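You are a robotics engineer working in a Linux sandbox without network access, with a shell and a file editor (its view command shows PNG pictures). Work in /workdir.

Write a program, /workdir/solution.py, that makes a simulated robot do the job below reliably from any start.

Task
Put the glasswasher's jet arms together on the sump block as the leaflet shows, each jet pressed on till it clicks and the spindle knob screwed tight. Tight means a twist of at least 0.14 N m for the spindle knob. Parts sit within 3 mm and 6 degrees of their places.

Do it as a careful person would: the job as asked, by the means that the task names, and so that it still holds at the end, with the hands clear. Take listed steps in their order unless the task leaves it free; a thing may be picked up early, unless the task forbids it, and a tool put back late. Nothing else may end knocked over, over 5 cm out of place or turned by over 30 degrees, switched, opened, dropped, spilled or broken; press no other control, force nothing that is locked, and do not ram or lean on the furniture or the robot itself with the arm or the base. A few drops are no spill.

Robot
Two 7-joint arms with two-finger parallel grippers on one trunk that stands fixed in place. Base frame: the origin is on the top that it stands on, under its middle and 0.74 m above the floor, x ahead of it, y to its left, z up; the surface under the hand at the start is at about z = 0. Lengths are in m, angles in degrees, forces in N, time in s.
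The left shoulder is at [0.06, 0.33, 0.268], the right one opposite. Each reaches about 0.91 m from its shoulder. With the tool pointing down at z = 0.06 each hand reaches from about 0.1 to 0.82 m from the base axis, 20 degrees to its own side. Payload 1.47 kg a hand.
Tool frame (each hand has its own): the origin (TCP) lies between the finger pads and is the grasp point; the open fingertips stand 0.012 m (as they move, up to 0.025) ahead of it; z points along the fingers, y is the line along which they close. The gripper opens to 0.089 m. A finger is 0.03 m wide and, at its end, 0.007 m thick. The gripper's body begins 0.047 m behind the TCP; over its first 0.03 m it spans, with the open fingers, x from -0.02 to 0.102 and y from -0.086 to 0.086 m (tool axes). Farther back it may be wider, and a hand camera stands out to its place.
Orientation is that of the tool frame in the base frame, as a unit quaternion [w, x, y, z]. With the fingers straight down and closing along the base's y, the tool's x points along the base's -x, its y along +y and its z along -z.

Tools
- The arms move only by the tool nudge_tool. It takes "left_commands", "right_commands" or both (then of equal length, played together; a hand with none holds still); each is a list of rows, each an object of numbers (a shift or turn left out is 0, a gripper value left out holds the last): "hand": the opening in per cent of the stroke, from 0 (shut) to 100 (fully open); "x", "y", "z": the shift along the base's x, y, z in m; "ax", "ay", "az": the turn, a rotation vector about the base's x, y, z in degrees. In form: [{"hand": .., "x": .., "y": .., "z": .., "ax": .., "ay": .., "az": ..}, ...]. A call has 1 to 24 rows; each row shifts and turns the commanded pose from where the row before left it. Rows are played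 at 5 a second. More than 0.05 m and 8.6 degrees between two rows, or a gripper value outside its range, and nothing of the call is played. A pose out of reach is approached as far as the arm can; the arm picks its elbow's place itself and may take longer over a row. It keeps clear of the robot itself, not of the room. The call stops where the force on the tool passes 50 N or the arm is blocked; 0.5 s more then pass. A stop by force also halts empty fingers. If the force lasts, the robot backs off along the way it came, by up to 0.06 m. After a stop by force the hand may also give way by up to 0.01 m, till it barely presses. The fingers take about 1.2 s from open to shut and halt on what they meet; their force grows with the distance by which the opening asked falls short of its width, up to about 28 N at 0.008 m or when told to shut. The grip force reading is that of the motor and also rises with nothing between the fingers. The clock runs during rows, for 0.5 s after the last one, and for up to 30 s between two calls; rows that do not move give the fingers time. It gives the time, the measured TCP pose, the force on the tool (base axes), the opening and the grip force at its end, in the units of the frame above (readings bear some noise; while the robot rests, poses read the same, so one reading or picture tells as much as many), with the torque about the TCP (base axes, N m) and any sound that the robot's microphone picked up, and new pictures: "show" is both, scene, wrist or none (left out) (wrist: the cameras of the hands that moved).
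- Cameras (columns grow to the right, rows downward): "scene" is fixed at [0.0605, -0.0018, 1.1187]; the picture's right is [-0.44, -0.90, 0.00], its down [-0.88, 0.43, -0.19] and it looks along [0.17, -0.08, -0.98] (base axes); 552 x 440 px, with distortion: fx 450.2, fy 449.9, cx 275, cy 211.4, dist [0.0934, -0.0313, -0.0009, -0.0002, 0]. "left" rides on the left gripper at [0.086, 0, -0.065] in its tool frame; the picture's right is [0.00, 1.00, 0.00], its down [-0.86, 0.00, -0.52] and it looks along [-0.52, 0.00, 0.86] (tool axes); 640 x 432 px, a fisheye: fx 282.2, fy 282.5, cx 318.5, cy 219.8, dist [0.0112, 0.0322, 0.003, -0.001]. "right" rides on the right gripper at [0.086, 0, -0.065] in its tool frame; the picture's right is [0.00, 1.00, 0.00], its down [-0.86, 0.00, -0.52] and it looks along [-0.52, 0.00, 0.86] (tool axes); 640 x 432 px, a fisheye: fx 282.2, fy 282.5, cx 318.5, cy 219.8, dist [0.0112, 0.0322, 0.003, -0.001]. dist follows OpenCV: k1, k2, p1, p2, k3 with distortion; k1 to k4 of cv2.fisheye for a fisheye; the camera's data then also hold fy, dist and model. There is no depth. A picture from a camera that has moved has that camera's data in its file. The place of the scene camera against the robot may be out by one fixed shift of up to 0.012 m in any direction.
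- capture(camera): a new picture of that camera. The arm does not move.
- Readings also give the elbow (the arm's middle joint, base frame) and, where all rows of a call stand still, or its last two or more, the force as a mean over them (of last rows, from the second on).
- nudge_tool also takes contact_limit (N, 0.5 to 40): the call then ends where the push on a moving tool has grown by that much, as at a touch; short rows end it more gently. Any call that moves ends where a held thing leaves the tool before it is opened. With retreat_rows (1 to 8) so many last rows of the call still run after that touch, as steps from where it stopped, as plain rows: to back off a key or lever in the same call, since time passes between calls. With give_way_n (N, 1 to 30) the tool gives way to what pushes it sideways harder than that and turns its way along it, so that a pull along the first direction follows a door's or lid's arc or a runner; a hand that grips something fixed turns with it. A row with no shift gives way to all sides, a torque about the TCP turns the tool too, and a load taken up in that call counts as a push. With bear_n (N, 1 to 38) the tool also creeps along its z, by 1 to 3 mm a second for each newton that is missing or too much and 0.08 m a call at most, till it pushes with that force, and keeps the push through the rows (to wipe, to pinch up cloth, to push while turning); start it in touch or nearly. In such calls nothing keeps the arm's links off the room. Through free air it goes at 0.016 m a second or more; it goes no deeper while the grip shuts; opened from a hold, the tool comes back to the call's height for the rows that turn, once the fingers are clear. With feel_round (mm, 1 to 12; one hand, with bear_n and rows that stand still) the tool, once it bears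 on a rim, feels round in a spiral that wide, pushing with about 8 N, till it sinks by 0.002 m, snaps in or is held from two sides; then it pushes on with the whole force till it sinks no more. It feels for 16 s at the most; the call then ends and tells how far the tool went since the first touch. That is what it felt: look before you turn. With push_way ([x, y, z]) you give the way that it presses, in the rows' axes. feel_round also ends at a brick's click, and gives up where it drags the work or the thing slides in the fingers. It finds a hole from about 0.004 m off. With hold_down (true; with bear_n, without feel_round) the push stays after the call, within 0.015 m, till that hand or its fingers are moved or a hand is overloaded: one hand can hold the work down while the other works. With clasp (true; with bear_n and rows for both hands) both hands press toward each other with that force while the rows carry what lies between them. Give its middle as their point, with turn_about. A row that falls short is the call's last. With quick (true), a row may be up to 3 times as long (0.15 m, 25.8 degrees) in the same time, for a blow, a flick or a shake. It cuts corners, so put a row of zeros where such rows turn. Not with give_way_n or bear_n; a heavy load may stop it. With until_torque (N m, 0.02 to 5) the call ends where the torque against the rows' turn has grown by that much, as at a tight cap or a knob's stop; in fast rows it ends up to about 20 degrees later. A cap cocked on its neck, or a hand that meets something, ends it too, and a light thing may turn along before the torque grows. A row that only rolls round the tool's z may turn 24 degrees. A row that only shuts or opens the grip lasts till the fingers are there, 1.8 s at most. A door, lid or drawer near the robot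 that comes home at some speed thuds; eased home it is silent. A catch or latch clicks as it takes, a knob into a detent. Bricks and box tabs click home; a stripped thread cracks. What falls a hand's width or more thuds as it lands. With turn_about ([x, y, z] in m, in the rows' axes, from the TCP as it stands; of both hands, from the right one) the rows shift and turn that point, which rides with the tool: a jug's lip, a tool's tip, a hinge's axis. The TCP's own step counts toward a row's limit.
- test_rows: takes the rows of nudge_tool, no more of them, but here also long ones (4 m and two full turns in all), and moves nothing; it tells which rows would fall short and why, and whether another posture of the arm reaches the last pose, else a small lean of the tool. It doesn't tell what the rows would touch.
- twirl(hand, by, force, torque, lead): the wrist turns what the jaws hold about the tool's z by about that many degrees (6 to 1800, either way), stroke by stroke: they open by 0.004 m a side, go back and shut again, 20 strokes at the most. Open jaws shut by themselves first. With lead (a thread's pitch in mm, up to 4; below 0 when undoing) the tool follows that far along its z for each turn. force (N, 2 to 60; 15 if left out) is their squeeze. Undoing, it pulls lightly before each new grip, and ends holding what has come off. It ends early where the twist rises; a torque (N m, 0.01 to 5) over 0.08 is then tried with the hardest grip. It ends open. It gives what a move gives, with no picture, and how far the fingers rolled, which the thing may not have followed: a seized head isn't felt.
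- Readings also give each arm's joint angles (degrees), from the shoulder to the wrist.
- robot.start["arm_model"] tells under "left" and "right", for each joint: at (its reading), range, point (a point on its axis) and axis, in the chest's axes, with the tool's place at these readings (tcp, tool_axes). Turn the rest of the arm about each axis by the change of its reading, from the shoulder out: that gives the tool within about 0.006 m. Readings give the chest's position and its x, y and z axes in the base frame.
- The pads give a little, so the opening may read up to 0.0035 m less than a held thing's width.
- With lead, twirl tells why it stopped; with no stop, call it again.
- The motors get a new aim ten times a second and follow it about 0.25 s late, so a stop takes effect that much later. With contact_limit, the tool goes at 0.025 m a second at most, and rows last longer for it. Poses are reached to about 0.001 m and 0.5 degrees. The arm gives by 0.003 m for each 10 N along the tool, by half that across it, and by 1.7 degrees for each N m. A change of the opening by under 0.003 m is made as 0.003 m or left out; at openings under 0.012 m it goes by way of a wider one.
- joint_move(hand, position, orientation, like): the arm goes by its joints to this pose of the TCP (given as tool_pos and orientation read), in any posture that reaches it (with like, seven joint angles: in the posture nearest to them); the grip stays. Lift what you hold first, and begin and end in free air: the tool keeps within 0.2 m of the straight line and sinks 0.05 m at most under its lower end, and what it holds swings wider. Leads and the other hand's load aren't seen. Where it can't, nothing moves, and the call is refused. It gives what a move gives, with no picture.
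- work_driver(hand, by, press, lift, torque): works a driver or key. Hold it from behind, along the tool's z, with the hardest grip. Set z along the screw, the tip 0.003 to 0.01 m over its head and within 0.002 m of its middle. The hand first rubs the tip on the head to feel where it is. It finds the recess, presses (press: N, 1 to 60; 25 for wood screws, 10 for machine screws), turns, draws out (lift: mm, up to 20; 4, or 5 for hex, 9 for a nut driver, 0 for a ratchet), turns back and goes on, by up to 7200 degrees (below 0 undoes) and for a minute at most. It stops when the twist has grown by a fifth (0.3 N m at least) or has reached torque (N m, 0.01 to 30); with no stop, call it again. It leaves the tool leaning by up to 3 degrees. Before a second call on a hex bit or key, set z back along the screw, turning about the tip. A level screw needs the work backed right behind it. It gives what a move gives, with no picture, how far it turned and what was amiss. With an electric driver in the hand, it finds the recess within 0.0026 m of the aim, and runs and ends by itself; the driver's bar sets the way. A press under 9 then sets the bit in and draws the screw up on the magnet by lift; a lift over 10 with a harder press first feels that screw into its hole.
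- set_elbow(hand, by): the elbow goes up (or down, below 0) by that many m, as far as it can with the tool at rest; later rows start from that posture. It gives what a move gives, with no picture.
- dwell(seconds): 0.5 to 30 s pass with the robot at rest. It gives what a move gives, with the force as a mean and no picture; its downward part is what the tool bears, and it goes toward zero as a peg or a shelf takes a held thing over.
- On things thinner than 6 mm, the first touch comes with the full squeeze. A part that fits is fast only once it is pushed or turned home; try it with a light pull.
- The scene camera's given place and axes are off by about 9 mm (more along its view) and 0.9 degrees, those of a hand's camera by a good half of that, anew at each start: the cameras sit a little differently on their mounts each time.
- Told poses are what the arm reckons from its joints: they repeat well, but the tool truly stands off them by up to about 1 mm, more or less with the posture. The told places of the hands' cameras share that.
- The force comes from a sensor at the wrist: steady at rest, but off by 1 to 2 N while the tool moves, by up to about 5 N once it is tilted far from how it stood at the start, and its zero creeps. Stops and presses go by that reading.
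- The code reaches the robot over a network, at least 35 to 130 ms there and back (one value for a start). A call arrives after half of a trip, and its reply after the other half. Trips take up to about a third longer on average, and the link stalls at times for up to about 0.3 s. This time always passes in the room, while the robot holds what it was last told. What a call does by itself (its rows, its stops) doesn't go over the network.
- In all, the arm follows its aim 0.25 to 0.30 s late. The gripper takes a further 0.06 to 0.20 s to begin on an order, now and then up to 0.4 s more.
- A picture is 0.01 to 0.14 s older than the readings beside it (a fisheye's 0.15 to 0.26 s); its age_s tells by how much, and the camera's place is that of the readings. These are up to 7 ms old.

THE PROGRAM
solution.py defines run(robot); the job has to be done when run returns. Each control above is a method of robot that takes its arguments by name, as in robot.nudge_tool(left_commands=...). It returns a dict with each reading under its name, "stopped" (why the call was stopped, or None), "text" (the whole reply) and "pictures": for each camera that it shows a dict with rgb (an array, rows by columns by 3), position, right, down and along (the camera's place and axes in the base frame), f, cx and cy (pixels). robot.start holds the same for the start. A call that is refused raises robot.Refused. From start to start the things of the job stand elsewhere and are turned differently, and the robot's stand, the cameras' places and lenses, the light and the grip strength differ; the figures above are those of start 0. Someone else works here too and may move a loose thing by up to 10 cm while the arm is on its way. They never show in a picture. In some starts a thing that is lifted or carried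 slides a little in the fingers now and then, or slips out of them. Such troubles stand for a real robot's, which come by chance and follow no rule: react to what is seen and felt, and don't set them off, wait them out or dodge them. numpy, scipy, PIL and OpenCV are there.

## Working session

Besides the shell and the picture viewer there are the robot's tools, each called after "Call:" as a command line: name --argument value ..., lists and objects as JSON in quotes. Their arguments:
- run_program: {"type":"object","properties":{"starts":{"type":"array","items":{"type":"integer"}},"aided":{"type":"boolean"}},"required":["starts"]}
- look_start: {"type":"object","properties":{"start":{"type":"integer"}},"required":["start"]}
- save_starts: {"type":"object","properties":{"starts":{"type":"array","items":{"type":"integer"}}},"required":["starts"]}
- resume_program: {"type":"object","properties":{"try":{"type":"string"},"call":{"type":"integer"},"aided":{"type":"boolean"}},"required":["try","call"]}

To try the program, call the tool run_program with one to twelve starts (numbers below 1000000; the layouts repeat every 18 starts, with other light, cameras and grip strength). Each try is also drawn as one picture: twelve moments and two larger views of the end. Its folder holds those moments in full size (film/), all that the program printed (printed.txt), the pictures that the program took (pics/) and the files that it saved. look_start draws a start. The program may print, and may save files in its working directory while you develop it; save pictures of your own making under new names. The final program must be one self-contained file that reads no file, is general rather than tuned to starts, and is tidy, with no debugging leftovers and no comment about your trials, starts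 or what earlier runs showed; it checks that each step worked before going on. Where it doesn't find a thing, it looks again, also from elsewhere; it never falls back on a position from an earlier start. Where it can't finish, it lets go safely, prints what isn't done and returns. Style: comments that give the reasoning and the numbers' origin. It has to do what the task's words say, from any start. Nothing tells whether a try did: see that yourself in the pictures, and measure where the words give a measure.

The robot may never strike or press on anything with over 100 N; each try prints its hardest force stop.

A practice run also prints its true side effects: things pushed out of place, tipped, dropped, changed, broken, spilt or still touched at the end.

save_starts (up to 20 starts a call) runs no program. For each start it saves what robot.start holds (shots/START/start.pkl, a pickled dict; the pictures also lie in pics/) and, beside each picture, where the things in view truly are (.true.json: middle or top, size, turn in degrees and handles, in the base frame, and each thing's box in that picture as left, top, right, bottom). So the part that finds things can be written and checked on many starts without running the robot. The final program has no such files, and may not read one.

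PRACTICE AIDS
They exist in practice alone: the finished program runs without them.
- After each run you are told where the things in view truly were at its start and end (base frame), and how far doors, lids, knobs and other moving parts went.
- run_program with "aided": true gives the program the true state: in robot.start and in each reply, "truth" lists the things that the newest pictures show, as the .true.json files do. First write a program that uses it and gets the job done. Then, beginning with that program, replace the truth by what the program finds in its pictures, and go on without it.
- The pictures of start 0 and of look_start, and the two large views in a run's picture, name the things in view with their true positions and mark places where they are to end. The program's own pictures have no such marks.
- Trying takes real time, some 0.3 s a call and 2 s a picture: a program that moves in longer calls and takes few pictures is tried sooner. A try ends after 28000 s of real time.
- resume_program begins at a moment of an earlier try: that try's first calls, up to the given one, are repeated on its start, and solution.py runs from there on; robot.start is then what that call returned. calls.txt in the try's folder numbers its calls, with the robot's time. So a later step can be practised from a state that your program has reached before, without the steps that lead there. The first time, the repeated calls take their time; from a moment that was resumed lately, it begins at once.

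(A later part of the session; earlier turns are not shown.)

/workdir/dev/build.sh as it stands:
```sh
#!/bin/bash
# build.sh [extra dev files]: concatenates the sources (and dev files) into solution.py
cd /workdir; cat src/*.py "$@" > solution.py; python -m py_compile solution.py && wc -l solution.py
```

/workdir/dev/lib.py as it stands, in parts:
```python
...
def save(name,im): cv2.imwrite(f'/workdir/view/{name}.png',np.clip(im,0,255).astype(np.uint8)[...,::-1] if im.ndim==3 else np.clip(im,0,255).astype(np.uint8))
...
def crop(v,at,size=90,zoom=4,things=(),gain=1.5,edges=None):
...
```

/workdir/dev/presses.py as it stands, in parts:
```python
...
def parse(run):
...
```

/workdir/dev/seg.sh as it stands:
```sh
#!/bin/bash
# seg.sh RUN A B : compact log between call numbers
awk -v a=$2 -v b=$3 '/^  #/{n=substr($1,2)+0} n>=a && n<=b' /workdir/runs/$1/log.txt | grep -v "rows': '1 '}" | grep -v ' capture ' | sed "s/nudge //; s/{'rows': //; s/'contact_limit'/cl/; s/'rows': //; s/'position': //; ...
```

```bash
cd /workdir && dev/build.sh && cp solution.py dev/final_v2.py && ls runs | tail -3; for r in runs/061*; do tail -2 $r/log.txt | head -1; done | sort | uniq -c; W=170 dev/seg.sh 061_start172 165 232 | grep -v "FIT fit\|rows': '1 '" | cut -c1-170 | head -70
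```

```text
2286 solution.py
061_start176
061_start177
061_start186
     10 The jet arms are put together.
FIT shows_seated wash arm d[ 0.4 0.5 -0.7] r[0. 0. 0.3] at [ 225.6 -167.5 74.3] yaw -89.5 worth 0.76 
 #166 l 3 x+0.1 y-0.7 z+118.3 -> [226.3 -169.3 291.3] F[0.3 -0.1 0.3] w54.4 g0 
STATE 3 after call 166 time 236.3
STEP 4 blue jet 0.048
 #167 joint l {[0.346 0.155 0.29] -> [346.2 155.3 290.3] F[0.0 0.0 0.2] w54.4 g0 
 #168 l 1 hand=33 -> [345.5 154.7 290.4] F[0.0 0.0 0.4] w29.6 g0 
PICK blue jet left [ 0.346 0.155 -0. ] tilt 0 yaw -210 lean -0
 #170 l 5 z-194.7 -> [345.7 155.1 95.8] F[0.1 0.0 0.2] w29.6 g0 
FIT rate_by_outline blue jet d[ 0.4 -0.3 0. ] r[0. 0. 0.] at [346.5 155.2 0. ] yaw 0.0 worth 0.84 
FIT rate_by_outline blue jet d[ 0. -0. 0.] r[0. 0. 0.] at [341.4 158. 8.8] yaw -30.0 worth 0.44 
FIT rate_by_outline blue jet d[ 0.2 -0.1 0. ] r[0. 0. 0.] at [351.8 152. 14.6] yaw -210.0 worth 0.57 
FIT rate_by_outline blue jet d[ 0.4 -0. 0. ] r[0. 0. 0.] at [348.8 153.9 17.1] yaw 0.0 worth 0.77 
 #174 l 2 x+0.5 z-47.9 -> [345.9 155.2 47.5] F[0.1 0.0 0.1] w29.6 g0 
 #175 l {cl: 5 1 z-20.1 -> [346.3 154.7 28.3] F[0.2 0.0 0.3] w29.6 g0 
 #176 l 1 hand=0 -> [346.2 154.7 28.2] F[0.2 -0.1 0.3] w0.0 g23 
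 #177 l 1 hand=33 -> [346.2 154.7 28.2] F[0.2 0.0 0.2] w30.0 g0 
Trouble: the fingers did not close on the blue jet as they should.
 #178 l 7 z+262.7 -> [346.3 155.4 290.1] F[0.4 0.2 0.1] w30.0 g0 
 #179 joint l {[0.35 0.25 0.28] -> [349.5 249.9 280.5] F[0.3 -0.2 0.3] w30.0 g0 
 #180 l 1 hand=100 -> [349.5 250.1 280.3] F[0.3 -0.1 0.1] w88.4 g0 
 #183 joint l {[0.45 0.1 0.28] -> [449.7 99.7 280.4] F[-0.2 0.3 0.0] w88.4 g0 
 #184 l 1 hand=100 -> [449.5 99.8 280.5] F[0.1 0.2 0.3] w88.4 g0 
 #187 joint l {[0.42 0.22 0.28] -> [419.7 219.9 280.1] F[0.2 -0.2 0.1] w88.4 g0 
 #188 l 1 hand=100 -> [419.9 219.8 280.1] F[0.1 -0.2 0.0] w88.4 g0 
 #191 joint l {[0.3 0.05 0.28] -> [299.8 50.3 280.1] F[0.2 0.0 -0.2] w88.4 g0 
 #192 l 1 hand=100 -> [299.9 50.2 280.1] F[0.2 0.1 -0.2] w88.4 g0 
 #195 joint l {[0.33 0.05 0.28] -> [330.6 50.1 279.9] F[0.2 -0.1 0.3] w88.4 g0 
 #196 l 1 hand=100 -> [330.6 50.4 279.9] F[0.0 -0.1 0.4] w88.4 g0 
 #199 joint l {[0.389 0.298 0.311] -> [388.7 298.1 311.4] F[0.5 -0.1 0.2] w88.4 g0 
 #200 joint l {[0.281 0.485 0.33] -> [280.6 485.0 329.6] F[0.3 0.1 0.3] w88.4 g0 
 #201 joint r {[0.33 -0.45 0.28] -> [330.4 -449.5 279.9] F[0.0 0.0 -0.1] w60.3 g0 
 #202 r 1 hand=100 -> [330.3 -449.7 279.8] F[0.0 0.0 0.1] w88.4 g0 
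 #205 joint r {[0.33 -0.3 0.28] -> [329.7 -300.4 279.5] F[0.1 -0.1 -0.1] w88.4 g0 
 #206 r 1 hand=100 -> [329.6 -300.4 279.5] F[0.0 -0.1 0.0] w88.4 g0 
 #209 joint r {[0.3 -0.15 0.28] -> [299.2 -149.9 279.9] F[-0.2 0.0 -0.1] w88.4 g0 
 #210 r 1 hand=100 -> [299.7 -150.0 280.0] F[0.1 -0.3 -0.1] w88.4 g0 
 #213 joint r {[0.42 -0.42 0.28] -> [419.5 -420.6 279.6] F[0.0 0.0 -0.1] w88.4 g0 
 #214 r 1 hand=100 -> [419.8 -420.0 279.8] F[0.1 0.0 0.0] w88.4 g0 
SURVEY block [ 225 -168] -90; leaflet [393 -81] -3; rinse arm [227 294] 89; spindle knob [ 171 -444]; blue jet [540 240]; blue jet [353 -61]; blue jet [320 32]; blue jet 
STEP 4 blue jet 0.048
 #217 joint r {[0.174 -0.575 0.33] -> [173.2 -574.7 330.0] F[-0.1 -0.1 0.1] w88.4 g0 
 #218 joint l {[0.54 0.24 0.29] -> [540.4 242.4 290.1] F[0.2 -0.2 0.4] w88.4 g0 
 #219 l 1 hand=33 -> [540.7 240.8 289.8] F[0.2 -0.1 0.3] w29.2 g0 
PICK blue jet left [ 0.54 0.24 -0. ] tilt 0 yaw -220 lean -0
 #221 l 5 z-194.7 -> [540.7 240.5 95.4] F[0.0 0.2 0.1] w29.2 g0 
FIT rate_by_outline blue jet d[ 0.5 -0.3 0. ] r[0. 0. 0.] at [540.5 240.4 0. ] yaw 0.0 worth 0.85 
FIT rate_by_outline blue jet d[ 0.1 -0.1 0. ] r[0. 0. 0.] at [536.1 244.1 8.8] yaw -42.0 worth 0.42 
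FIT rate_by_outline blue jet d[ 0.5 -0.2 0. ] r[0. 0. 0.] at [545.6 236.4 14.6] yaw -216.0 worth 0.61 
FIT rate_by_outline blue jet d[ 0.3 -0.1 0. ] r[0. 0. 0.] at [542.5 238.6 17.1] yaw 0.0 worth 0.82 
 #225 l 2 z-47.9 -> [540.7 240.5 47.3] F[0.3 -0.1 0.2] w29.2 g0 
 #226 l {cl: 5 1 z-20.1 -> [540.5 240.9 27.6] F[0.4 -0.1 0.3] w29.2 g0 
 #227 l 1 hand=0 -> [540.4 240.9 27.4] F[0.5 -0.1 0.2] w18.1 g28 
 #228 l 7 z+262.7 -> [539.7 240.5 289.6] F[0.6 -0.2 0.0] w18.1 g28 
 #229 joint l {[0.225 -0.229 0.29] -> [224.6 -229.8 290.3] F[0.2 0.2 0.2] w18.1 g28 
 #230 test_rows left 5 x+0.4 y+11.4 z-170.1: left hand would fall short: row 2 3 4 5 (row 2: the arm would meet the other arm; short by 0.034 m and 0.0 degrees; another p
Trouble: the blue jet cannot be brought to its seat.
SETDOWN blue jet 0
 #231 joint l {[0.54 0.21 0.29] -> [540.2 210.7 290.4] F[0.2 0.0 0.3] w18.1 g28 
```

```bash
cd /workdir; cmp solution.py dev/final_v2.py && echo same; wc -l solution.py; python -c "import ast;ast.parse(open('solution.py').read())"
```

```text
same
2286 solution.py
```

Call:
run_program --starts '[187,188,189,190,191,192,193,194,195,196]'

```text
start 187: the program ran to its end; ended at 978 s after 724 calls; force stops 0; side effects: none; picture: runs/062_start187/film.png
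truly, at the start (base frame, m): filter middle [0.352, -0.478, 0.025], turned -101.0 degrees; overflow pipe middle [0.18, -0.236, 0.026], turned -118.0 degrees; slip ring middle [0.495, 0.308, 0.005], turned 54.0 degrees; slip ring middle [0.122, -0.137, 0.005], turned -172.0 degrees; wash arm middle [0.409, 0.28, 0.014], turned -82.0 degrees; spacer middle [0.379, -0.353, 0.011], turned 44.0 degrees; rinse arm middle [0.314, 0.28, 0.011], turned -83.0 degrees; blue jet middle [0.11, 0.125, 0.009], turned 131.0 degrees; blue jet middle [0.172, 0.121, 0.009], turned 129.0 degrees; blue jet middle [0.214, -0.023, 0.009], turned 75.0 degrees; blue jet middle [0.089, -0.046, 0.009], turned -125.0 degrees; blue jet middle [0.265, -0.014, 0.009], turned 66.0 degrees; blue jet middle [0.38, 0.072, 0.009], turned 155.0 degrees; red jet middle [0.188, -0.088, 0.009], turned 41.0 degrees; red jet middle [0.422, -0.209, 0.009], turned -31.0 degrees; spindle knob middle [0.444, -0.281, 0.008], turned 3.0 degrees
truly, at the end (base frame, m): filter middle [0.326, -0.235, 0.033], turned -21.0 degrees; overflow pipe middle [0.325, -0.1, 0.034], turned -78.0 degrees; slip ring middle [0.325, -0.168, 0.136], turned 169.0 degrees; wash arm middle [0.325, -0.168, 0.089], turned -90.0 degrees; spacer middle [0.325, -0.167, 0.106], turned 88.0 degrees; rinse arm middle [0.325, -0.168, 0.128], turned 0.0 degrees; blue jet middle [0.324, -0.288, 0.104], turned 159.0 degrees; blue jet middle [0.326, -0.12, 0.104], turned 138.0 degrees; blue jet middle [0.325, -0.252, 0.104], turned 103.0 degrees; blue jet middle [0.326, -0.048, 0.104], turned -15.0 degrees; blue jet middle [0.325, -0.216, 0.104], turned -22.0 degrees; blue jet middle [0.326, -0.084, 0.104], turned 106.0 degrees; red jet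 middle [0.225, -0.168, 0.14], turned -31.0 degrees; red jet middle [0.425, -0.168, 0.14], turned -51.0 degrees; spindle knob middle [0.325, -0.168, 0.149], turned 48.0 degrees
Trouble: the filter is not where it was.
The jet arms are put together.

start 188: the program ran to its end; ended at 1050 s after 794 calls; force stops 0; side effects: none; picture: runs/062_start188/film.png
truly, at the start (base frame, m): filter middle [0.39, -0.383, 0.025], turned 60.0 degrees; overflow pipe middle [0.304, -0.361, 0.026], turned -154.0 degrees; slip ring middle [0.259, 0.234, 0.005], turned 123.0 degrees; slip ring middle [0.355, 0.115, 0.005], turned 8.0 degrees; wash arm middle [0.559, 0.322, 0.014], turned 28.0 degrees; spacer middle [0.117, -0.407, 0.011], turned 76.0 degrees; rinse arm middle [0.352, 0.289, 0.011], turned -90.0 degrees; blue jet middle [0.182, -0.321, 0.009], turned -144.0 degrees; blue jet middle [0.183, -0.133, 0.009], turned 40.0 degrees; blue jet middle [0.041, -0.079, 0.009], turned -115.0 degrees; blue jet middle [0.427, -0.118, 0.009], turned -81.0 degrees; blue jet middle [0.284, 0.345, 0.009], turned 106.0 degrees; blue jet middle [0.344, -0.007, 0.009], turned -152.0 degrees; red jet middle [0.289, -0.413, 0.009], turned 94.0 degrees; red jet middle [0.318, -0.317, 0.009], turned 24.0 degrees; spindle knob middle [0.286, -0.488, 0.008], turned 26.0 degrees
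truly, at the end (base frame, m): filter middle [0.324, -0.235, 0.033], turned 130.0 degrees; overflow pipe middle [0.325, -0.1, 0.034], turned 156.0 degrees; slip ring middle [0.324, -0.167, 0.136], turned 62.0 degrees; wash arm middle [0.325, -0.168, 0.089], turned -90.0 degrees; spacer middle [0.325, -0.168, 0.106], turned 110.0 degrees; rinse arm middle [0.325, -0.168, 0.128], turned 1.0 degrees; blue jet middle [0.325, -0.084, 0.104], turned 48.0 degrees; blue jet middle [0.325, -0.252, 0.104], turned 70.0 degrees; blue jet middle [0.325, -0.288, 0.104], turned -3.0 degrees; blue jet middle [0.325, -0.216, 0.104], turned -42.0 degrees; blue jet middle [0.325, -0.048, 0.104], turned 18.0 degrees; blue jet middle [0.325, -0.12, 0.104], turned -157.0 degrees; red jet middle [0.225, -0.169, 0.14], turned 115.0 degrees; red jet middle [0.425, -0.166, 0.14], turned -43.0 degrees; spindle knob middle [0.325, -0.168, 0.149], turned 92.0 degrees
The jet arms are put together.

start 189: the program ran to its end; ended at 1087 s after 789 calls; force stops 0; side effects: none; picture: runs/062_start189/film.png
truly, at the start (base frame, m): filter middle [0.115, -0.121, 0.025], turned -20.0 degrees; overflow pipe middle [0.45, -0.294, 0.026], turned -34.0 degrees; slip ring middle [0.236, 0.33, 0.005], turned 90.0 degrees; slip ring middle [0.579, 0.12, 0.005], turned 122.0 degrees; wash arm middle [0.405, 0.267, 0.014], turned -90.0 degrees; spacer middle [0.349, -0.463, 0.011], turned 75.0 degrees; rinse arm middle [0.328, 0.246, 0.011], turned -79.0 degrees; blue jet middle [0.46, -0.129, 0.009], turned 2.0 degrees; blue jet middle [0.471, -0.18, 0.009], turned 110.0 degrees; blue jet middle [0.229, 0.091, 0.009], turned -160.0 degrees; blue jet middle [0.461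, 0.326, 0.009], turned 19.0 degrees; blue jet middle [0.296, 0.01, 0.009], turned 63.0 degrees; blue jet middle [0.202, -0.145, 0.009], turned -146.0 degrees; red jet middle [0.187, -0.425, 0.009], turned 179.0 degrees; red jet middle [0.279, -0.333, 0.009], turned 157.0 degrees; spindle knob middle [0.285, -0.409, 0.008], turned -100.0 degrees
truly, at the end (base frame, m): filter middle [0.325, -0.235, 0.033], turned -150.0 degrees; overflow pipe middle [0.325, -0.1, 0.034], turned -104.0 degrees; slip ring middle [0.325, -0.167, 0.136], turned 10.0 degrees; wash arm middle [0.325, -0.168, 0.089], turned -90.0 degrees; spacer middle [0.325, -0.168, 0.106], turned 118.0 degrees; rinse arm middle [0.325, -0.167, 0.128], turned 180.0 degrees; blue jet middle [0.325, -0.216, 0.104], turned 32.0 degrees; blue jet middle [0.325, -0.288, 0.104], turned 155.0 degrees; blue jet middle [0.326, -0.12, 0.104], turned -142.0 degrees; blue jet middle [0.326, -0.084, 0.104], turned -70.0 degrees; blue jet middle [0.325, -0.252, 0.104], turned 41.0 degrees; blue jet middle [0.326, -0.048, 0.104], turned -165.0 degrees; red jet middle [0.225, -0.167, 0.14], turned -143.0 degrees; red jet middle [0.425, -0.168, 0.14], turned -113.0 degrees; spindle knob middle [0.325, -0.167, 0.149], turned -44.0 degrees
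Trouble: the rinse arm does not go in.
Trouble: the rinse arm is no longer between the fingers.
The jet arms are put together.

start 190: the program ran to its end; ended at 1348 s after 870 calls; force stops 0; side effects: none; picture: runs/062_start190/film.png
truly, at the start (base frame, m): filter middle [0.246, -0.439, 0.025], turned -92.0 degrees; overflow pipe middle [0.387, -0.375, 0.026], turned -2.0 degrees; slip ring middle [0.132, 0.019, 0.005], turned -93.0 degrees; slip ring middle [0.11, 0.222, 0.005], turned 21.0 degrees; wash arm middle [0.414, 0.336, 0.014], turned -86.0 degrees; spacer middle [0.18, -0.561, 0.011], turned -82.0 degrees; rinse arm middle [0.226, 0.294, 0.011], turned -92.0 degrees; blue jet middle [0.32, 0.031, 0.009], turned 112.0 degrees; blue jet middle [0.346, 0.155, 0.009], turned -26.0 degrees; blue jet middle [0.327, -0.242, 0.009], turned -24.0 degrees; blue jet middle [0.22, 0.021, 0.009], turned 86.0 degrees; blue jet middle [0.061, -0.167, 0.009], turned 66.0 degrees; blue jet middle [0.352, -0.062, 0.009], turned 5.0 degrees; red jet middle [0.115, -0.125, 0.009], turned -140.0 degrees; red jet middle [0.233, -0.516, 0.009], turned 107.0 degrees; spindle knob middle [0.169, -0.444, 0.008], turned 127.0 degrees
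truly, at the end (base frame, m): filter middle [0.225, -0.235, 0.033], turned -101.0 degrees; overflow pipe middle [0.226, -0.1, 0.034], turned -51.0 degrees; slip ring middle [0.225, -0.168, 0.136], turned -47.0 degrees; wash arm middle [0.225, -0.168, 0.089], turned -90.0 degrees; spacer middle [0.225, -0.168, 0.106], turned 21.0 degrees; rinse arm middle [0.225, -0.168, 0.128], turned 180.0 degrees; blue jet middle [0.225, -0.216, 0.104], turned 153.0 degrees; blue jet middle [0.225, -0.084, 0.104], turned 75.0 degrees; blue jet middle [0.225, -0.048, 0.104], turned 46.0 degrees; blue jet middle [0.225, -0.288, 0.104], turned 79.0 degrees; blue jet middle [0.225, -0.12, 0.104], turned 107.0 degrees; blue jet middle [0.225, -0.252, 0.104], turned 36.0 degrees; red jet middle [0.325, -0.168, 0.14], turned 64.0 degrees; red jet middle [0.125, -0.167, 0.14], turned 156.0 degrees; spindle knob middle [0.225, -0.167, 0.149], turned -144.0 degrees
Trouble: the blue jet cannot be brought to its seat.
Trouble: the blue jet cannot be brought to its seat.
The jet arms are put together.

start 191: the program ran to its end; ended at 1076 s after 784 calls; force stops 0; side effects: none; picture: runs/062_start191/film.png
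truly, at the start (base frame, m): filter middle [0.33, -0.358, 0.025], turned -146.0 degrees; overflow pipe middle [0.204, -0.067, 0.026], turned 55.0 degrees; slip ring middle [0.279, 0.08, 0.005], turned 136.0 degrees; slip ring middle [0.46, 0.351, 0.005], turned -114.0 degrees; wash arm middle [0.394, 0.273, 0.014], turned -89.0 degrees; spacer middle [0.154, -0.388, 0.011], turned 96.0 degrees; rinse arm middle [0.335, 0.257, 0.011], turned -90.0 degrees; blue jet middle [0.383, 0.007, 0.009], turned 0.0 degrees; blue jet middle [0.523, 0.147, 0.009], turned -172.0 degrees; blue jet middle [0.237, -0.317, 0.009], turned -1.0 degrees; blue jet middle [0.169, 0.302, 0.009], turned -99.0 degrees; blue jet middle [0.167, -0.223, 0.009], turned 48.0 degrees; blue jet middle [0.182, 0.218, 0.009], turned 64.0 degrees; red jet middle [0.275, -0.569, 0.009], turned -152.0 degrees; red jet middle [0.346, -0.429, 0.009], turned 0.0 degrees; spindle knob middle [0.291, -0.479, 0.008], turned 47.0 degrees
truly, at the end (base frame, m): filter middle [0.325, -0.236, 0.033], turned -77.0 degrees; overflow pipe middle [0.325, -0.1, 0.034], turned -65.0 degrees; slip ring middle [0.325, -0.169, 0.136], turned -124.0 degrees; wash arm middle [0.325, -0.168, 0.089], turned -90.0 degrees; spacer middle [0.325, -0.168, 0.106], turned 107.0 degrees; rinse arm middle [0.324, -0.169, 0.128], turned 0.0 degrees; blue jet middle [0.325, -0.216, 0.104], turned 11.0 degrees; blue jet middle [0.325, -0.252, 0.104], turned 112.0 degrees; blue jet middle [0.325, -0.12, 0.104], turned -65.0 degrees; blue jet middle [0.325, -0.288, 0.104], turned -178.0 degrees; blue jet middle [0.325, -0.048, 0.104], turned -52.0 degrees; blue jet middle [0.325, -0.084, 0.104], turned 144.0 degrees; red jet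 middle [0.224, -0.168, 0.14], turned -99.0 degrees; red jet middle [0.424, -0.169, 0.14], turned 20.0 degrees; spindle knob middle [0.325, -0.168, 0.149], turned 111.0 degrees
Trouble: the fingers did not close on the blue jet as they should.
The jet arms are put together.

start 192: the program ran to its end; ended at 1020 s after 709 calls; force stops 0; side effects: none; picture: runs/062_start192/film.png
truly, at the start (base frame, m): filter middle [0.378, -0.339, 0.025], turned -173.0 degrees; overflow pipe middle [0.23, -0.439, 0.026], turned -180.0 degrees; slip ring middle [0.163, 0.138, 0.005], turned 97.0 degrees; slip ring middle [0.244, 0.124, 0.005], turned -125.0 degrees; wash arm middle [0.397, 0.236, 0.014], turned -87.0 degrees; spacer middle [0.433, -0.45, 0.011], turned -131.0 degrees; rinse arm middle [0.32, 0.302, 0.011], turned -84.0 degrees; blue jet middle [0.205, -0.112, 0.009], turned -106.0 degrees; blue jet middle [0.149, -0.026, 0.009], turned 178.0 degrees; blue jet middle [0.408, -0.014, 0.009], turned 162.0 degrees; blue jet middle [0.209, 0.027, 0.009], turned 19.0 degrees; blue jet middle [0.459, 0.384, 0.009], turned 113.0 degrees; blue jet middle [0.437, -0.205, 0.009], turned 0.0 degrees; red jet middle [0.157, -0.135, 0.009], turned -60.0 degrees; red jet middle [0.236, -0.172, 0.009], turned -47.0 degrees; spindle knob middle [0.156, -0.277, 0.008], turned 70.0 degrees
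truly, at the end (base frame, m): filter middle [0.326, -0.236, 0.033], turned -113.0 degrees; overflow pipe middle [0.326, -0.099, 0.034], turned -99.0 degrees; slip ring middle [0.325, -0.168, 0.136], turned 27.0 degrees; wash arm middle [0.325, -0.168, 0.089], turned -90.0 degrees; spacer middle [0.325, -0.167, 0.106], turned -79.0 degrees; rinse arm middle [0.325, -0.168, 0.128], turned 1.0 degrees; blue jet middle [0.325, -0.048, 0.104], turned -125.0 degrees; blue jet middle [0.326, -0.288, 0.104], turned -164.0 degrees; blue jet middle [0.326, -0.216, 0.104], turned -149.0 degrees; blue jet middle [0.326, -0.252, 0.104], turned 38.0 degrees; blue jet middle [0.325, -0.084, 0.104], turned 13.0 degrees; blue jet middle [0.325, -0.12, 0.104], turned 119.0 degrees; red jet middle [0.225, -0.169, 0.14], turned 162.0 degrees; red jet middle [0.425, -0.166, 0.14], turned -81.0 degrees; spindle knob middle [0.325, -0.167, 0.149], turned 54.0 degrees
The jet arms are put together.

start 193: the program ran to its end; ended at 1361 s after 959 calls; force stops 0; side effects: none; picture: runs/062_start193/film.png
truly, at the start (base frame, m): filter middle [0.376, -0.566, 0.025], turned -16.0 degrees; overflow pipe middle [0.381, -0.645, 0.026], turned -24.0 degrees; slip ring middle [0.179, -0.122, 0.005], turned -157.0 degrees; slip ring middle [0.245, -0.091, 0.005], turned 36.0 degrees; wash arm middle [0.473, 0.183, 0.014], turned 73.0 degrees; spacer middle [0.307, -0.623, 0.011], turned -100.0 degrees; rinse arm middle [0.243, 0.081, 0.011], turned 82.0 degrees; blue jet middle [0.304, -0.038, 0.009], turned 171.0 degrees; blue jet middle [0.346, -0.134, 0.009], turned 53.0 degrees; blue jet middle [0.397, -0.327, 0.009], turned -149.0 degrees; blue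 jet middle [0.154, -0.296, 0.009], turned 111.0 degrees; blue jet middle [0.368, 0.137, 0.009], turned 161.0 degrees; blue jet middle [0.326, 0.042, 0.009], turned 134.0 degrees; red jet middle [0.247, -0.166, 0.009], turned 141.0 degrees; red jet middle [0.2, -0.479, 0.009], turned -100.0 degrees; spindle knob middle [0.103, -0.455, 0.008], turned -95.0 degrees
truly, at the end (base frame, m): filter middle [0.275, -0.385, 0.033], turned 84.0 degrees; overflow pipe middle [0.276, -0.25, 0.034], turned -49.0 degrees; slip ring middle [0.275, -0.318, 0.136], turned 142.0 degrees; wash arm middle [0.275, -0.318, 0.089], turned 90.0 degrees; spacer middle [0.275, -0.318, 0.106], turned -54.0 degrees; rinse arm middle [0.275, -0.318, 0.128], turned 0.0 degrees; blue jet middle [0.275, -0.27, 0.104], turned -149.0 degrees; blue jet middle [0.274, -0.234, 0.104], turned 78.0 degrees; blue jet middle [0.275, -0.366, 0.104], turned 122.0 degrees; blue jet middle [0.274, -0.198, 0.104], turned -103.0 degrees; blue jet middle [0.275, -0.438, 0.104], turned 10.0 degrees; blue jet middle [0.275, -0.402, 0.104], turned -8.0 degrees; red jet middle [0.375, -0.317, 0.14], turned 125.0 degrees; red jet middle [0.175, -0.318, 0.14], turned -20.0 degrees; spindle knob middle [0.275, -0.317, 0.149], turned -74.0 degrees; sump block middle [0.275, -0.317, 0.078], turned -90.0 degrees
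Trouble: the overflow pipe has slid in the fingers.
Trouble: the fingers did not close on the blue jet as they should.
Trouble: the rinse arm sits askew in the fingers.
Trouble: the spindle knob has slid in the fingers.
The jet arms are put together.

start 194: the program ran to its end; ended at 882 s after 664 calls; force stops 0; side effects: none; picture: runs/062_start194/film.png
truly, at the start (base frame, m): filter middle [0.364, -0.46, 0.025], turned -147.0 degrees; overflow pipe middle [0.421, -0.168, 0.026], turned 153.0 degrees; slip ring middle [0.296, 0.141, 0.005], turned 54.0 degrees; slip ring middle [0.294, -0.022, 0.005], turned -89.0 degrees; wash arm middle [0.476, 0.311, 0.014], turned 114.0 degrees; spacer middle [0.252, -0.35, 0.011], turned -120.0 degrees; rinse arm middle [0.205, 0.278, 0.011], turned -85.0 degrees; blue jet middle [0.122, -0.146, 0.009], turned -5.0 degrees; blue jet middle [0.409, 0.001, 0.009], turned 179.0 degrees; blue jet middle [0.427, -0.262, 0.009], turned 17.0 degrees; blue jet middle [0.412, 0.148, 0.009], turned 78.0 degrees; blue jet middle [0.212, -0.255, 0.009], turned 72.0 degrees; blue jet middle [0.442, 0.069, 0.009], turned 67.0 degrees; red jet middle [0.287, -0.544, 0.009], turned -62.0 degrees; red jet middle [0.231, -0.063, 0.009], turned 99.0 degrees; spindle knob middle [0.39, -0.323, 0.008], turned 33.0 degrees
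truly, at the end (base frame, m): filter middle [0.325, -0.236, 0.033], turned -67.0 degrees; overflow pipe middle [0.325, -0.099, 0.034], turned 73.0 degrees; slip ring middle [0.324, -0.168, 0.136], turned 4.0 degrees; wash arm middle [0.325, -0.168, 0.089], turned 90.0 degrees; spacer middle [0.325, -0.168, 0.106], turned -95.0 degrees; rinse arm middle [0.325, -0.168, 0.128], turned 0.0 degrees; blue jet middle [0.325, -0.288, 0.104], turned 14.0 degrees; blue jet middle [0.325, -0.216, 0.104], turned -130.0 degrees; blue jet middle [0.325, -0.12, 0.104], turned 79.0 degrees; blue jet middle [0.325, -0.084, 0.104], turned 19.0 degrees; blue jet middle [0.325, -0.048, 0.104], turned -77.0 degrees; blue jet middle [0.325, -0.252, 0.104], turned 107.0 degrees; red jet middle [0.425, -0.168, 0.14], turned -21.0 degrees; red jet middle [0.225, -0.168, 0.14], turned -62.0 degrees; spindle knob middle [0.325, -0.168, 0.149], turned 92.0 degrees
The jet arms are put together.

start 195: the program ran to its end; ended at 1120 s after 800 calls; force stops 0; side effects: none; picture: runs/062_start195/film.png
truly, at the start (base frame, m): filter middle [0.131, -0.135, 0.025], turned -115.0 degrees; overflow pipe middle [0.323, -0.37, 0.026], turned -48.0 degrees; slip ring middle [0.306, 0.042, 0.005], turned 174.0 degrees; slip ring middle [0.292, 0.121, 0.005], turned 78.0 degrees; wash arm middle [0.441, 0.308, 0.014], turned -71.0 degrees; spacer middle [0.171, -0.288, 0.011], turned 92.0 degrees; rinse arm middle [0.148, 0.085, 0.011], turned -76.0 degrees; blue jet middle [0.253, 0.192, 0.009], turned -42.0 degrees; blue jet middle [0.247, 0.015, 0.009], turned -69.0 degrees; blue jet middle [0.309, -0.023, 0.009], turned 144.0 degrees; blue jet middle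 [0.359, 0.058, 0.009], turned 96.0 degrees; blue jet middle [0.411, 0.092, 0.009], turned -23.0 degrees; blue jet middle [0.158, -0.207, 0.009], turned 20.0 degrees; red jet middle [0.373, -0.203, 0.009], turned -102.0 degrees; red jet middle [0.215, -0.344, 0.009], turned 63.0 degrees; spindle knob middle [0.293, -0.532, 0.008], turned -102.0 degrees
truly, at the end (base frame, m): filter middle [0.275, -0.236, 0.033], turned 156.0 degrees; overflow pipe middle [0.274, -0.099, 0.034], turned -103.0 degrees; slip ring middle [0.275, -0.168, 0.136], turned 27.0 degrees; wash arm middle [0.275, -0.168, 0.089], turned -90.0 degrees; spacer middle [0.275, -0.167, 0.106], turned -86.0 degrees; rinse arm middle [0.275, -0.168, 0.128], turned 0.0 degrees; blue jet middle [0.275, -0.288, 0.104], turned -21.0 degrees; blue jet middle [0.275, -0.252, 0.104], turned -67.0 degrees; blue jet middle [0.275, -0.084, 0.104], turned 135.0 degrees; blue jet middle [0.275, -0.216, 0.104], turned 136.0 degrees; blue jet middle [0.275, -0.12, 0.104], turned -50.0 degrees; blue jet middle [0.275, -0.048, 0.104], turned -110.0 degrees; red jet middle [0.175, -0.167, 0.14], turned -122.0 degrees; red jet middle [0.375, -0.168, 0.14], turned 37.0 degrees; spindle knob middle [0.275, -0.167, 0.149], turned -23.0 degrees
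The jet arms are put together.

start 196: the program ran to its end; ended at 1320 s after 932 calls; force stops 0; side effects: none; picture: runs/062_start196/film.png
truly, at the start (base frame, m): filter middle [0.144, -0.171, 0.025], turned 159.0 degrees; overflow pipe middle [0.21, -0.157, 0.026], turned -165.0 degrees; slip ring middle [0.16, -0.014, 0.005], turned -129.0 degrees; slip ring middle [0.286, 0.3, 0.005], turned -109.0 degrees; wash arm middle [0.422, 0.17, 0.014], turned 94.0 degrees; spacer middle [0.33, -0.329, 0.011], turned 150.0 degrees; rinse arm middle [0.105, 0.192, 0.011], turned -31.0 degrees; blue jet middle [0.432, -0.266, 0.009], turned 6.0 degrees; blue jet middle [0.162, 0.057, 0.009], turned 9.0 degrees; blue jet middle [0.456, -0.199, 0.009], turned 166.0 degrees; blue jet middle [0.372, -0.015, 0.009], turned 16.0 degrees; blue jet middle [0.433, -0.066, 0.009], turned -10.0 degrees; blue jet middle [0.156, -0.067, 0.009], turned -5.0 degrees; red jet middle [0.193, -0.443, 0.009], turned -150.0 degrees; red jet middle [0.346, -0.376, 0.009], turned 50.0 degrees; spindle knob middle [0.341, -0.504, 0.008], turned 97.0 degrees
truly, at the end (base frame, m): filter middle [0.326, -0.235, 0.033], turned 59.0 degrees; overflow pipe middle [0.325, -0.099, 0.034], turned 115.0 degrees; slip ring middle [0.324, -0.167, 0.136], turned -112.0 degrees; wash arm middle [0.325, -0.168, 0.089], turned 90.0 degrees; spacer middle [0.325, -0.168, 0.106], turned -96.0 degrees; rinse arm middle [0.325, -0.168, 0.128], turned 179.0 degrees; blue jet middle [0.326, -0.252, 0.104], turned 86.0 degrees; blue jet middle [0.325, -0.084, 0.104], turned 29.0 degrees; blue jet middle [0.325, -0.048, 0.104], turned 170.0 degrees; blue jet middle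 [0.325, -0.216, 0.104], turned 108.0 degrees; blue jet middle [0.325, -0.12, 0.104], turned 41.0 degrees; blue jet middle [0.326, -0.288, 0.104], turned -146.0 degrees; red jet middle [0.225, -0.167, 0.14], turned -111.0 degrees; red jet middle [0.425, -0.169, 0.14], turned 69.0 degrees; spindle knob middle [0.325, -0.167, 0.149], turned 161.0 degrees
Trouble: the blue jet is no longer between the fingers.
Trouble: the blue jet is no longer between the fingers.
Trouble: the rinse arm sits askew in the fingers.
The jet arms are put together.
```

```bash
cd /workdir; cmp solution.py dev/final_v2.py && echo same; ls runs/062_start189; for s in 187 188 189 190 191 192 193 194 195 196; do echo "== $s"; cat runs/062_start$s/printed.txt; done; head -5 runs/062_start189/calls.txt; tail -12 runs/062_start189/calls.txt
```

```text
same
calls.txt
film
film.png
pics
printed.txt
solution.py
== 187
Trouble: the filter is not where it was.
The jet arms are put together.
== 188
The jet arms are put together.
== 189
Trouble: the rinse arm does not go in.
Trouble: the rinse arm is no longer between the fingers.
The jet arms are put together.
== 190
Trouble: the blue jet cannot be brought to its seat.
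Trouble: the blue jet cannot be brought to its seat.
The jet arms are put together.
== 191
Trouble: the fingers did not close on the blue jet as they should.
The jet arms are put together.
== 192
The jet arms are put together.
== 193
Trouble: the overflow pipe has slid in the fingers.
Trouble: the fingers did not close on the blue jet as they should.
Trouble: the rinse arm sits askew in the fingers.
Trouble: the spindle knob has slid in the fingers.
The jet arms are put together.
== 194
The jet arms are put together.
== 195
The jet arms are put together.
== 196
Trouble: the blue jet is no longer between the fingers.
Trouble: the blue jet is no longer between the fingers.
Trouble: the rinse arm sits askew in the fingers.
The jet arms are put together.
1 3.5 s joint_move
2 5.8 s joint_move
3 6.6 s nudge_tool
4 7.4 s nudge_tool
5 7.4 s capture
778 1074.7 s capture
779 1075.6 s nudge_tool
780 1077.6 s nudge_tool
781 1079.0 s nudge_tool
782 1080.2 s nudge_tool
783 1081.5 s nudge_tool
784 1082.4 s nudge_tool
785 1082.4 s test_rows
786 1083.2 s nudge_tool
787 1083.2 s capture
788 1085.2 s joint_move
789 1086.9 s joint_move
```

View /workdir/runs/062_start189/film.png

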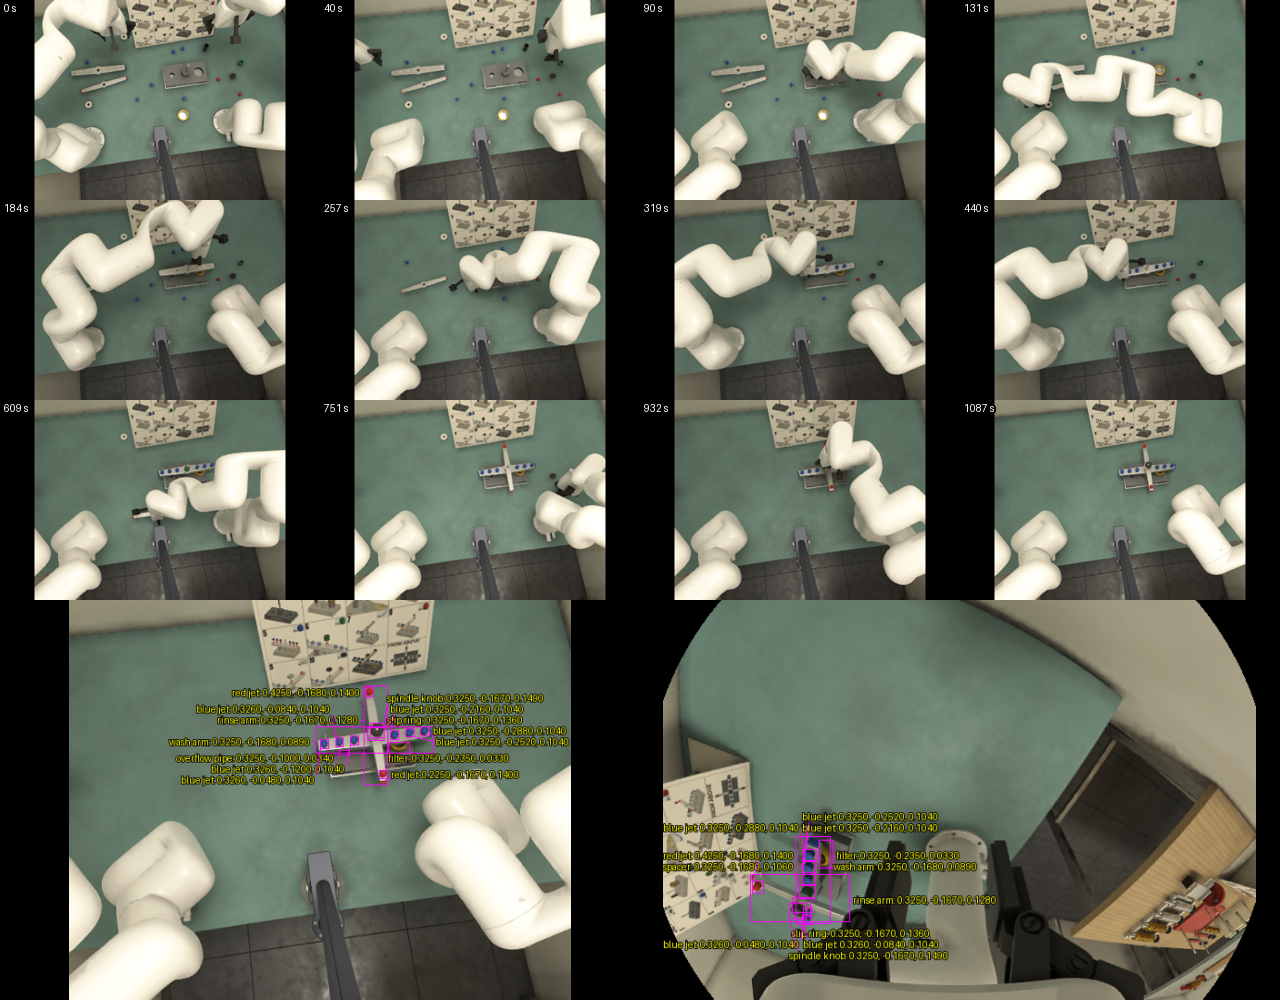

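```bash
cd /workdir; python - <<'E'
from PIL import Image, ImageDraw
import glob
ims=[]
for s in range(187,197):
    f=sorted(glob.glob(f'runs/062_start{s}/film/*'))
    if s==187: print(f)
    sc=[x for x in f if x.endswith('.png')]
    im=Image.open(f'runs/062_start{s}/film.png').crop((70,600,570,1000))
    ims.append((s,im))
W=Image.new('RGB',(500*4,400*3))
for i,(s,im) in enumerate(ims):
    ImageDraw.Draw(im).text((5,5),str(s),fill=(255,255,255))
    W.paste(im,((i%4)*500,(i//4)*400))
W.save('dev/ends062.png')
E
grep -n "twirl\|TIGHT\|until_torque" solution.py; grep -n "click" solution.py | head -40
```

```text
['runs/062_start187/film/00_0s.png', 'runs/062_start187/film/01_42s.png', 'runs/062_start187/film/02_82s.png', 'runs/062_start187/film/03_120s.png', 'runs/062_start187/film/04_175s.png', 'runs/062_start187/film/05_219s.png', 'runs/062_start187/film/06_305s.png', 'runs/062_start187/film/07_378s.png', 'runs/062_start187/film/08_520s.png', 'runs/062_start187/film/09_710s.png', 'runs/062_start187/film/10_820s.png', 'runs/062_start187/film/11_978s.png']
1181:    def twirl(self, kind, torque, lead):
1183:        reply = self.note(self.robot.twirl(hand=self.side, by=1800, force=20, torque=torque, lead=lead))
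1713:    def ways_to_twirl(self, step):
2071:        way = self.go_over(scene.ways_to_twirl(step))
2087:            if hand.twirl(KNOB, torque=0.24, lead=1.25):
1544:        self.clicked = []       # those of them whose jets have clicked
2135:                self.scene.clicked.append(step)
2169:                scene.clicked.append(step)
2173:        raise Trouble(f"the {step.kind.name} does not click")
2205:        # What counts for a jet is its click, and the knob is looked at when it is tightened.
2217:        elif step.arm and step not in self.scene.clicked:
```

```bash
cd /workdir; cat dev/peek.py; grep -n -i "start [0-9]\|trial\|earlier run\|debug\|open(\|\.save\|imwrite\|truth\|pickle" solution.py
```

```text
import numpy as np
def show(r, tag):
    print(tag, 't', r['time_s'], 'pos', r['right_tool_pos'], 'q', r['right_orientation'], 'F', r['right_contact_force'], 'T', r['right_torque'], 'w', r['right_width'], r['right_grasp_force'], r.get('heard'), r['stopped'])
def run(robot):
    show(robot.start, 'start')
    for cam in ('right', 'scene'):
        c = robot.capture(camera=cam)
        print([{k: v for k, v in t.items() if k not in ('box', 'size')} for t in c['truth'] if 'red' in str(t) or 'rinse' in str(t)])
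444:        def misses(trial):
445:            points = [model(view, trial)[keep, 0] for view, keep, _, _ in matches]
```

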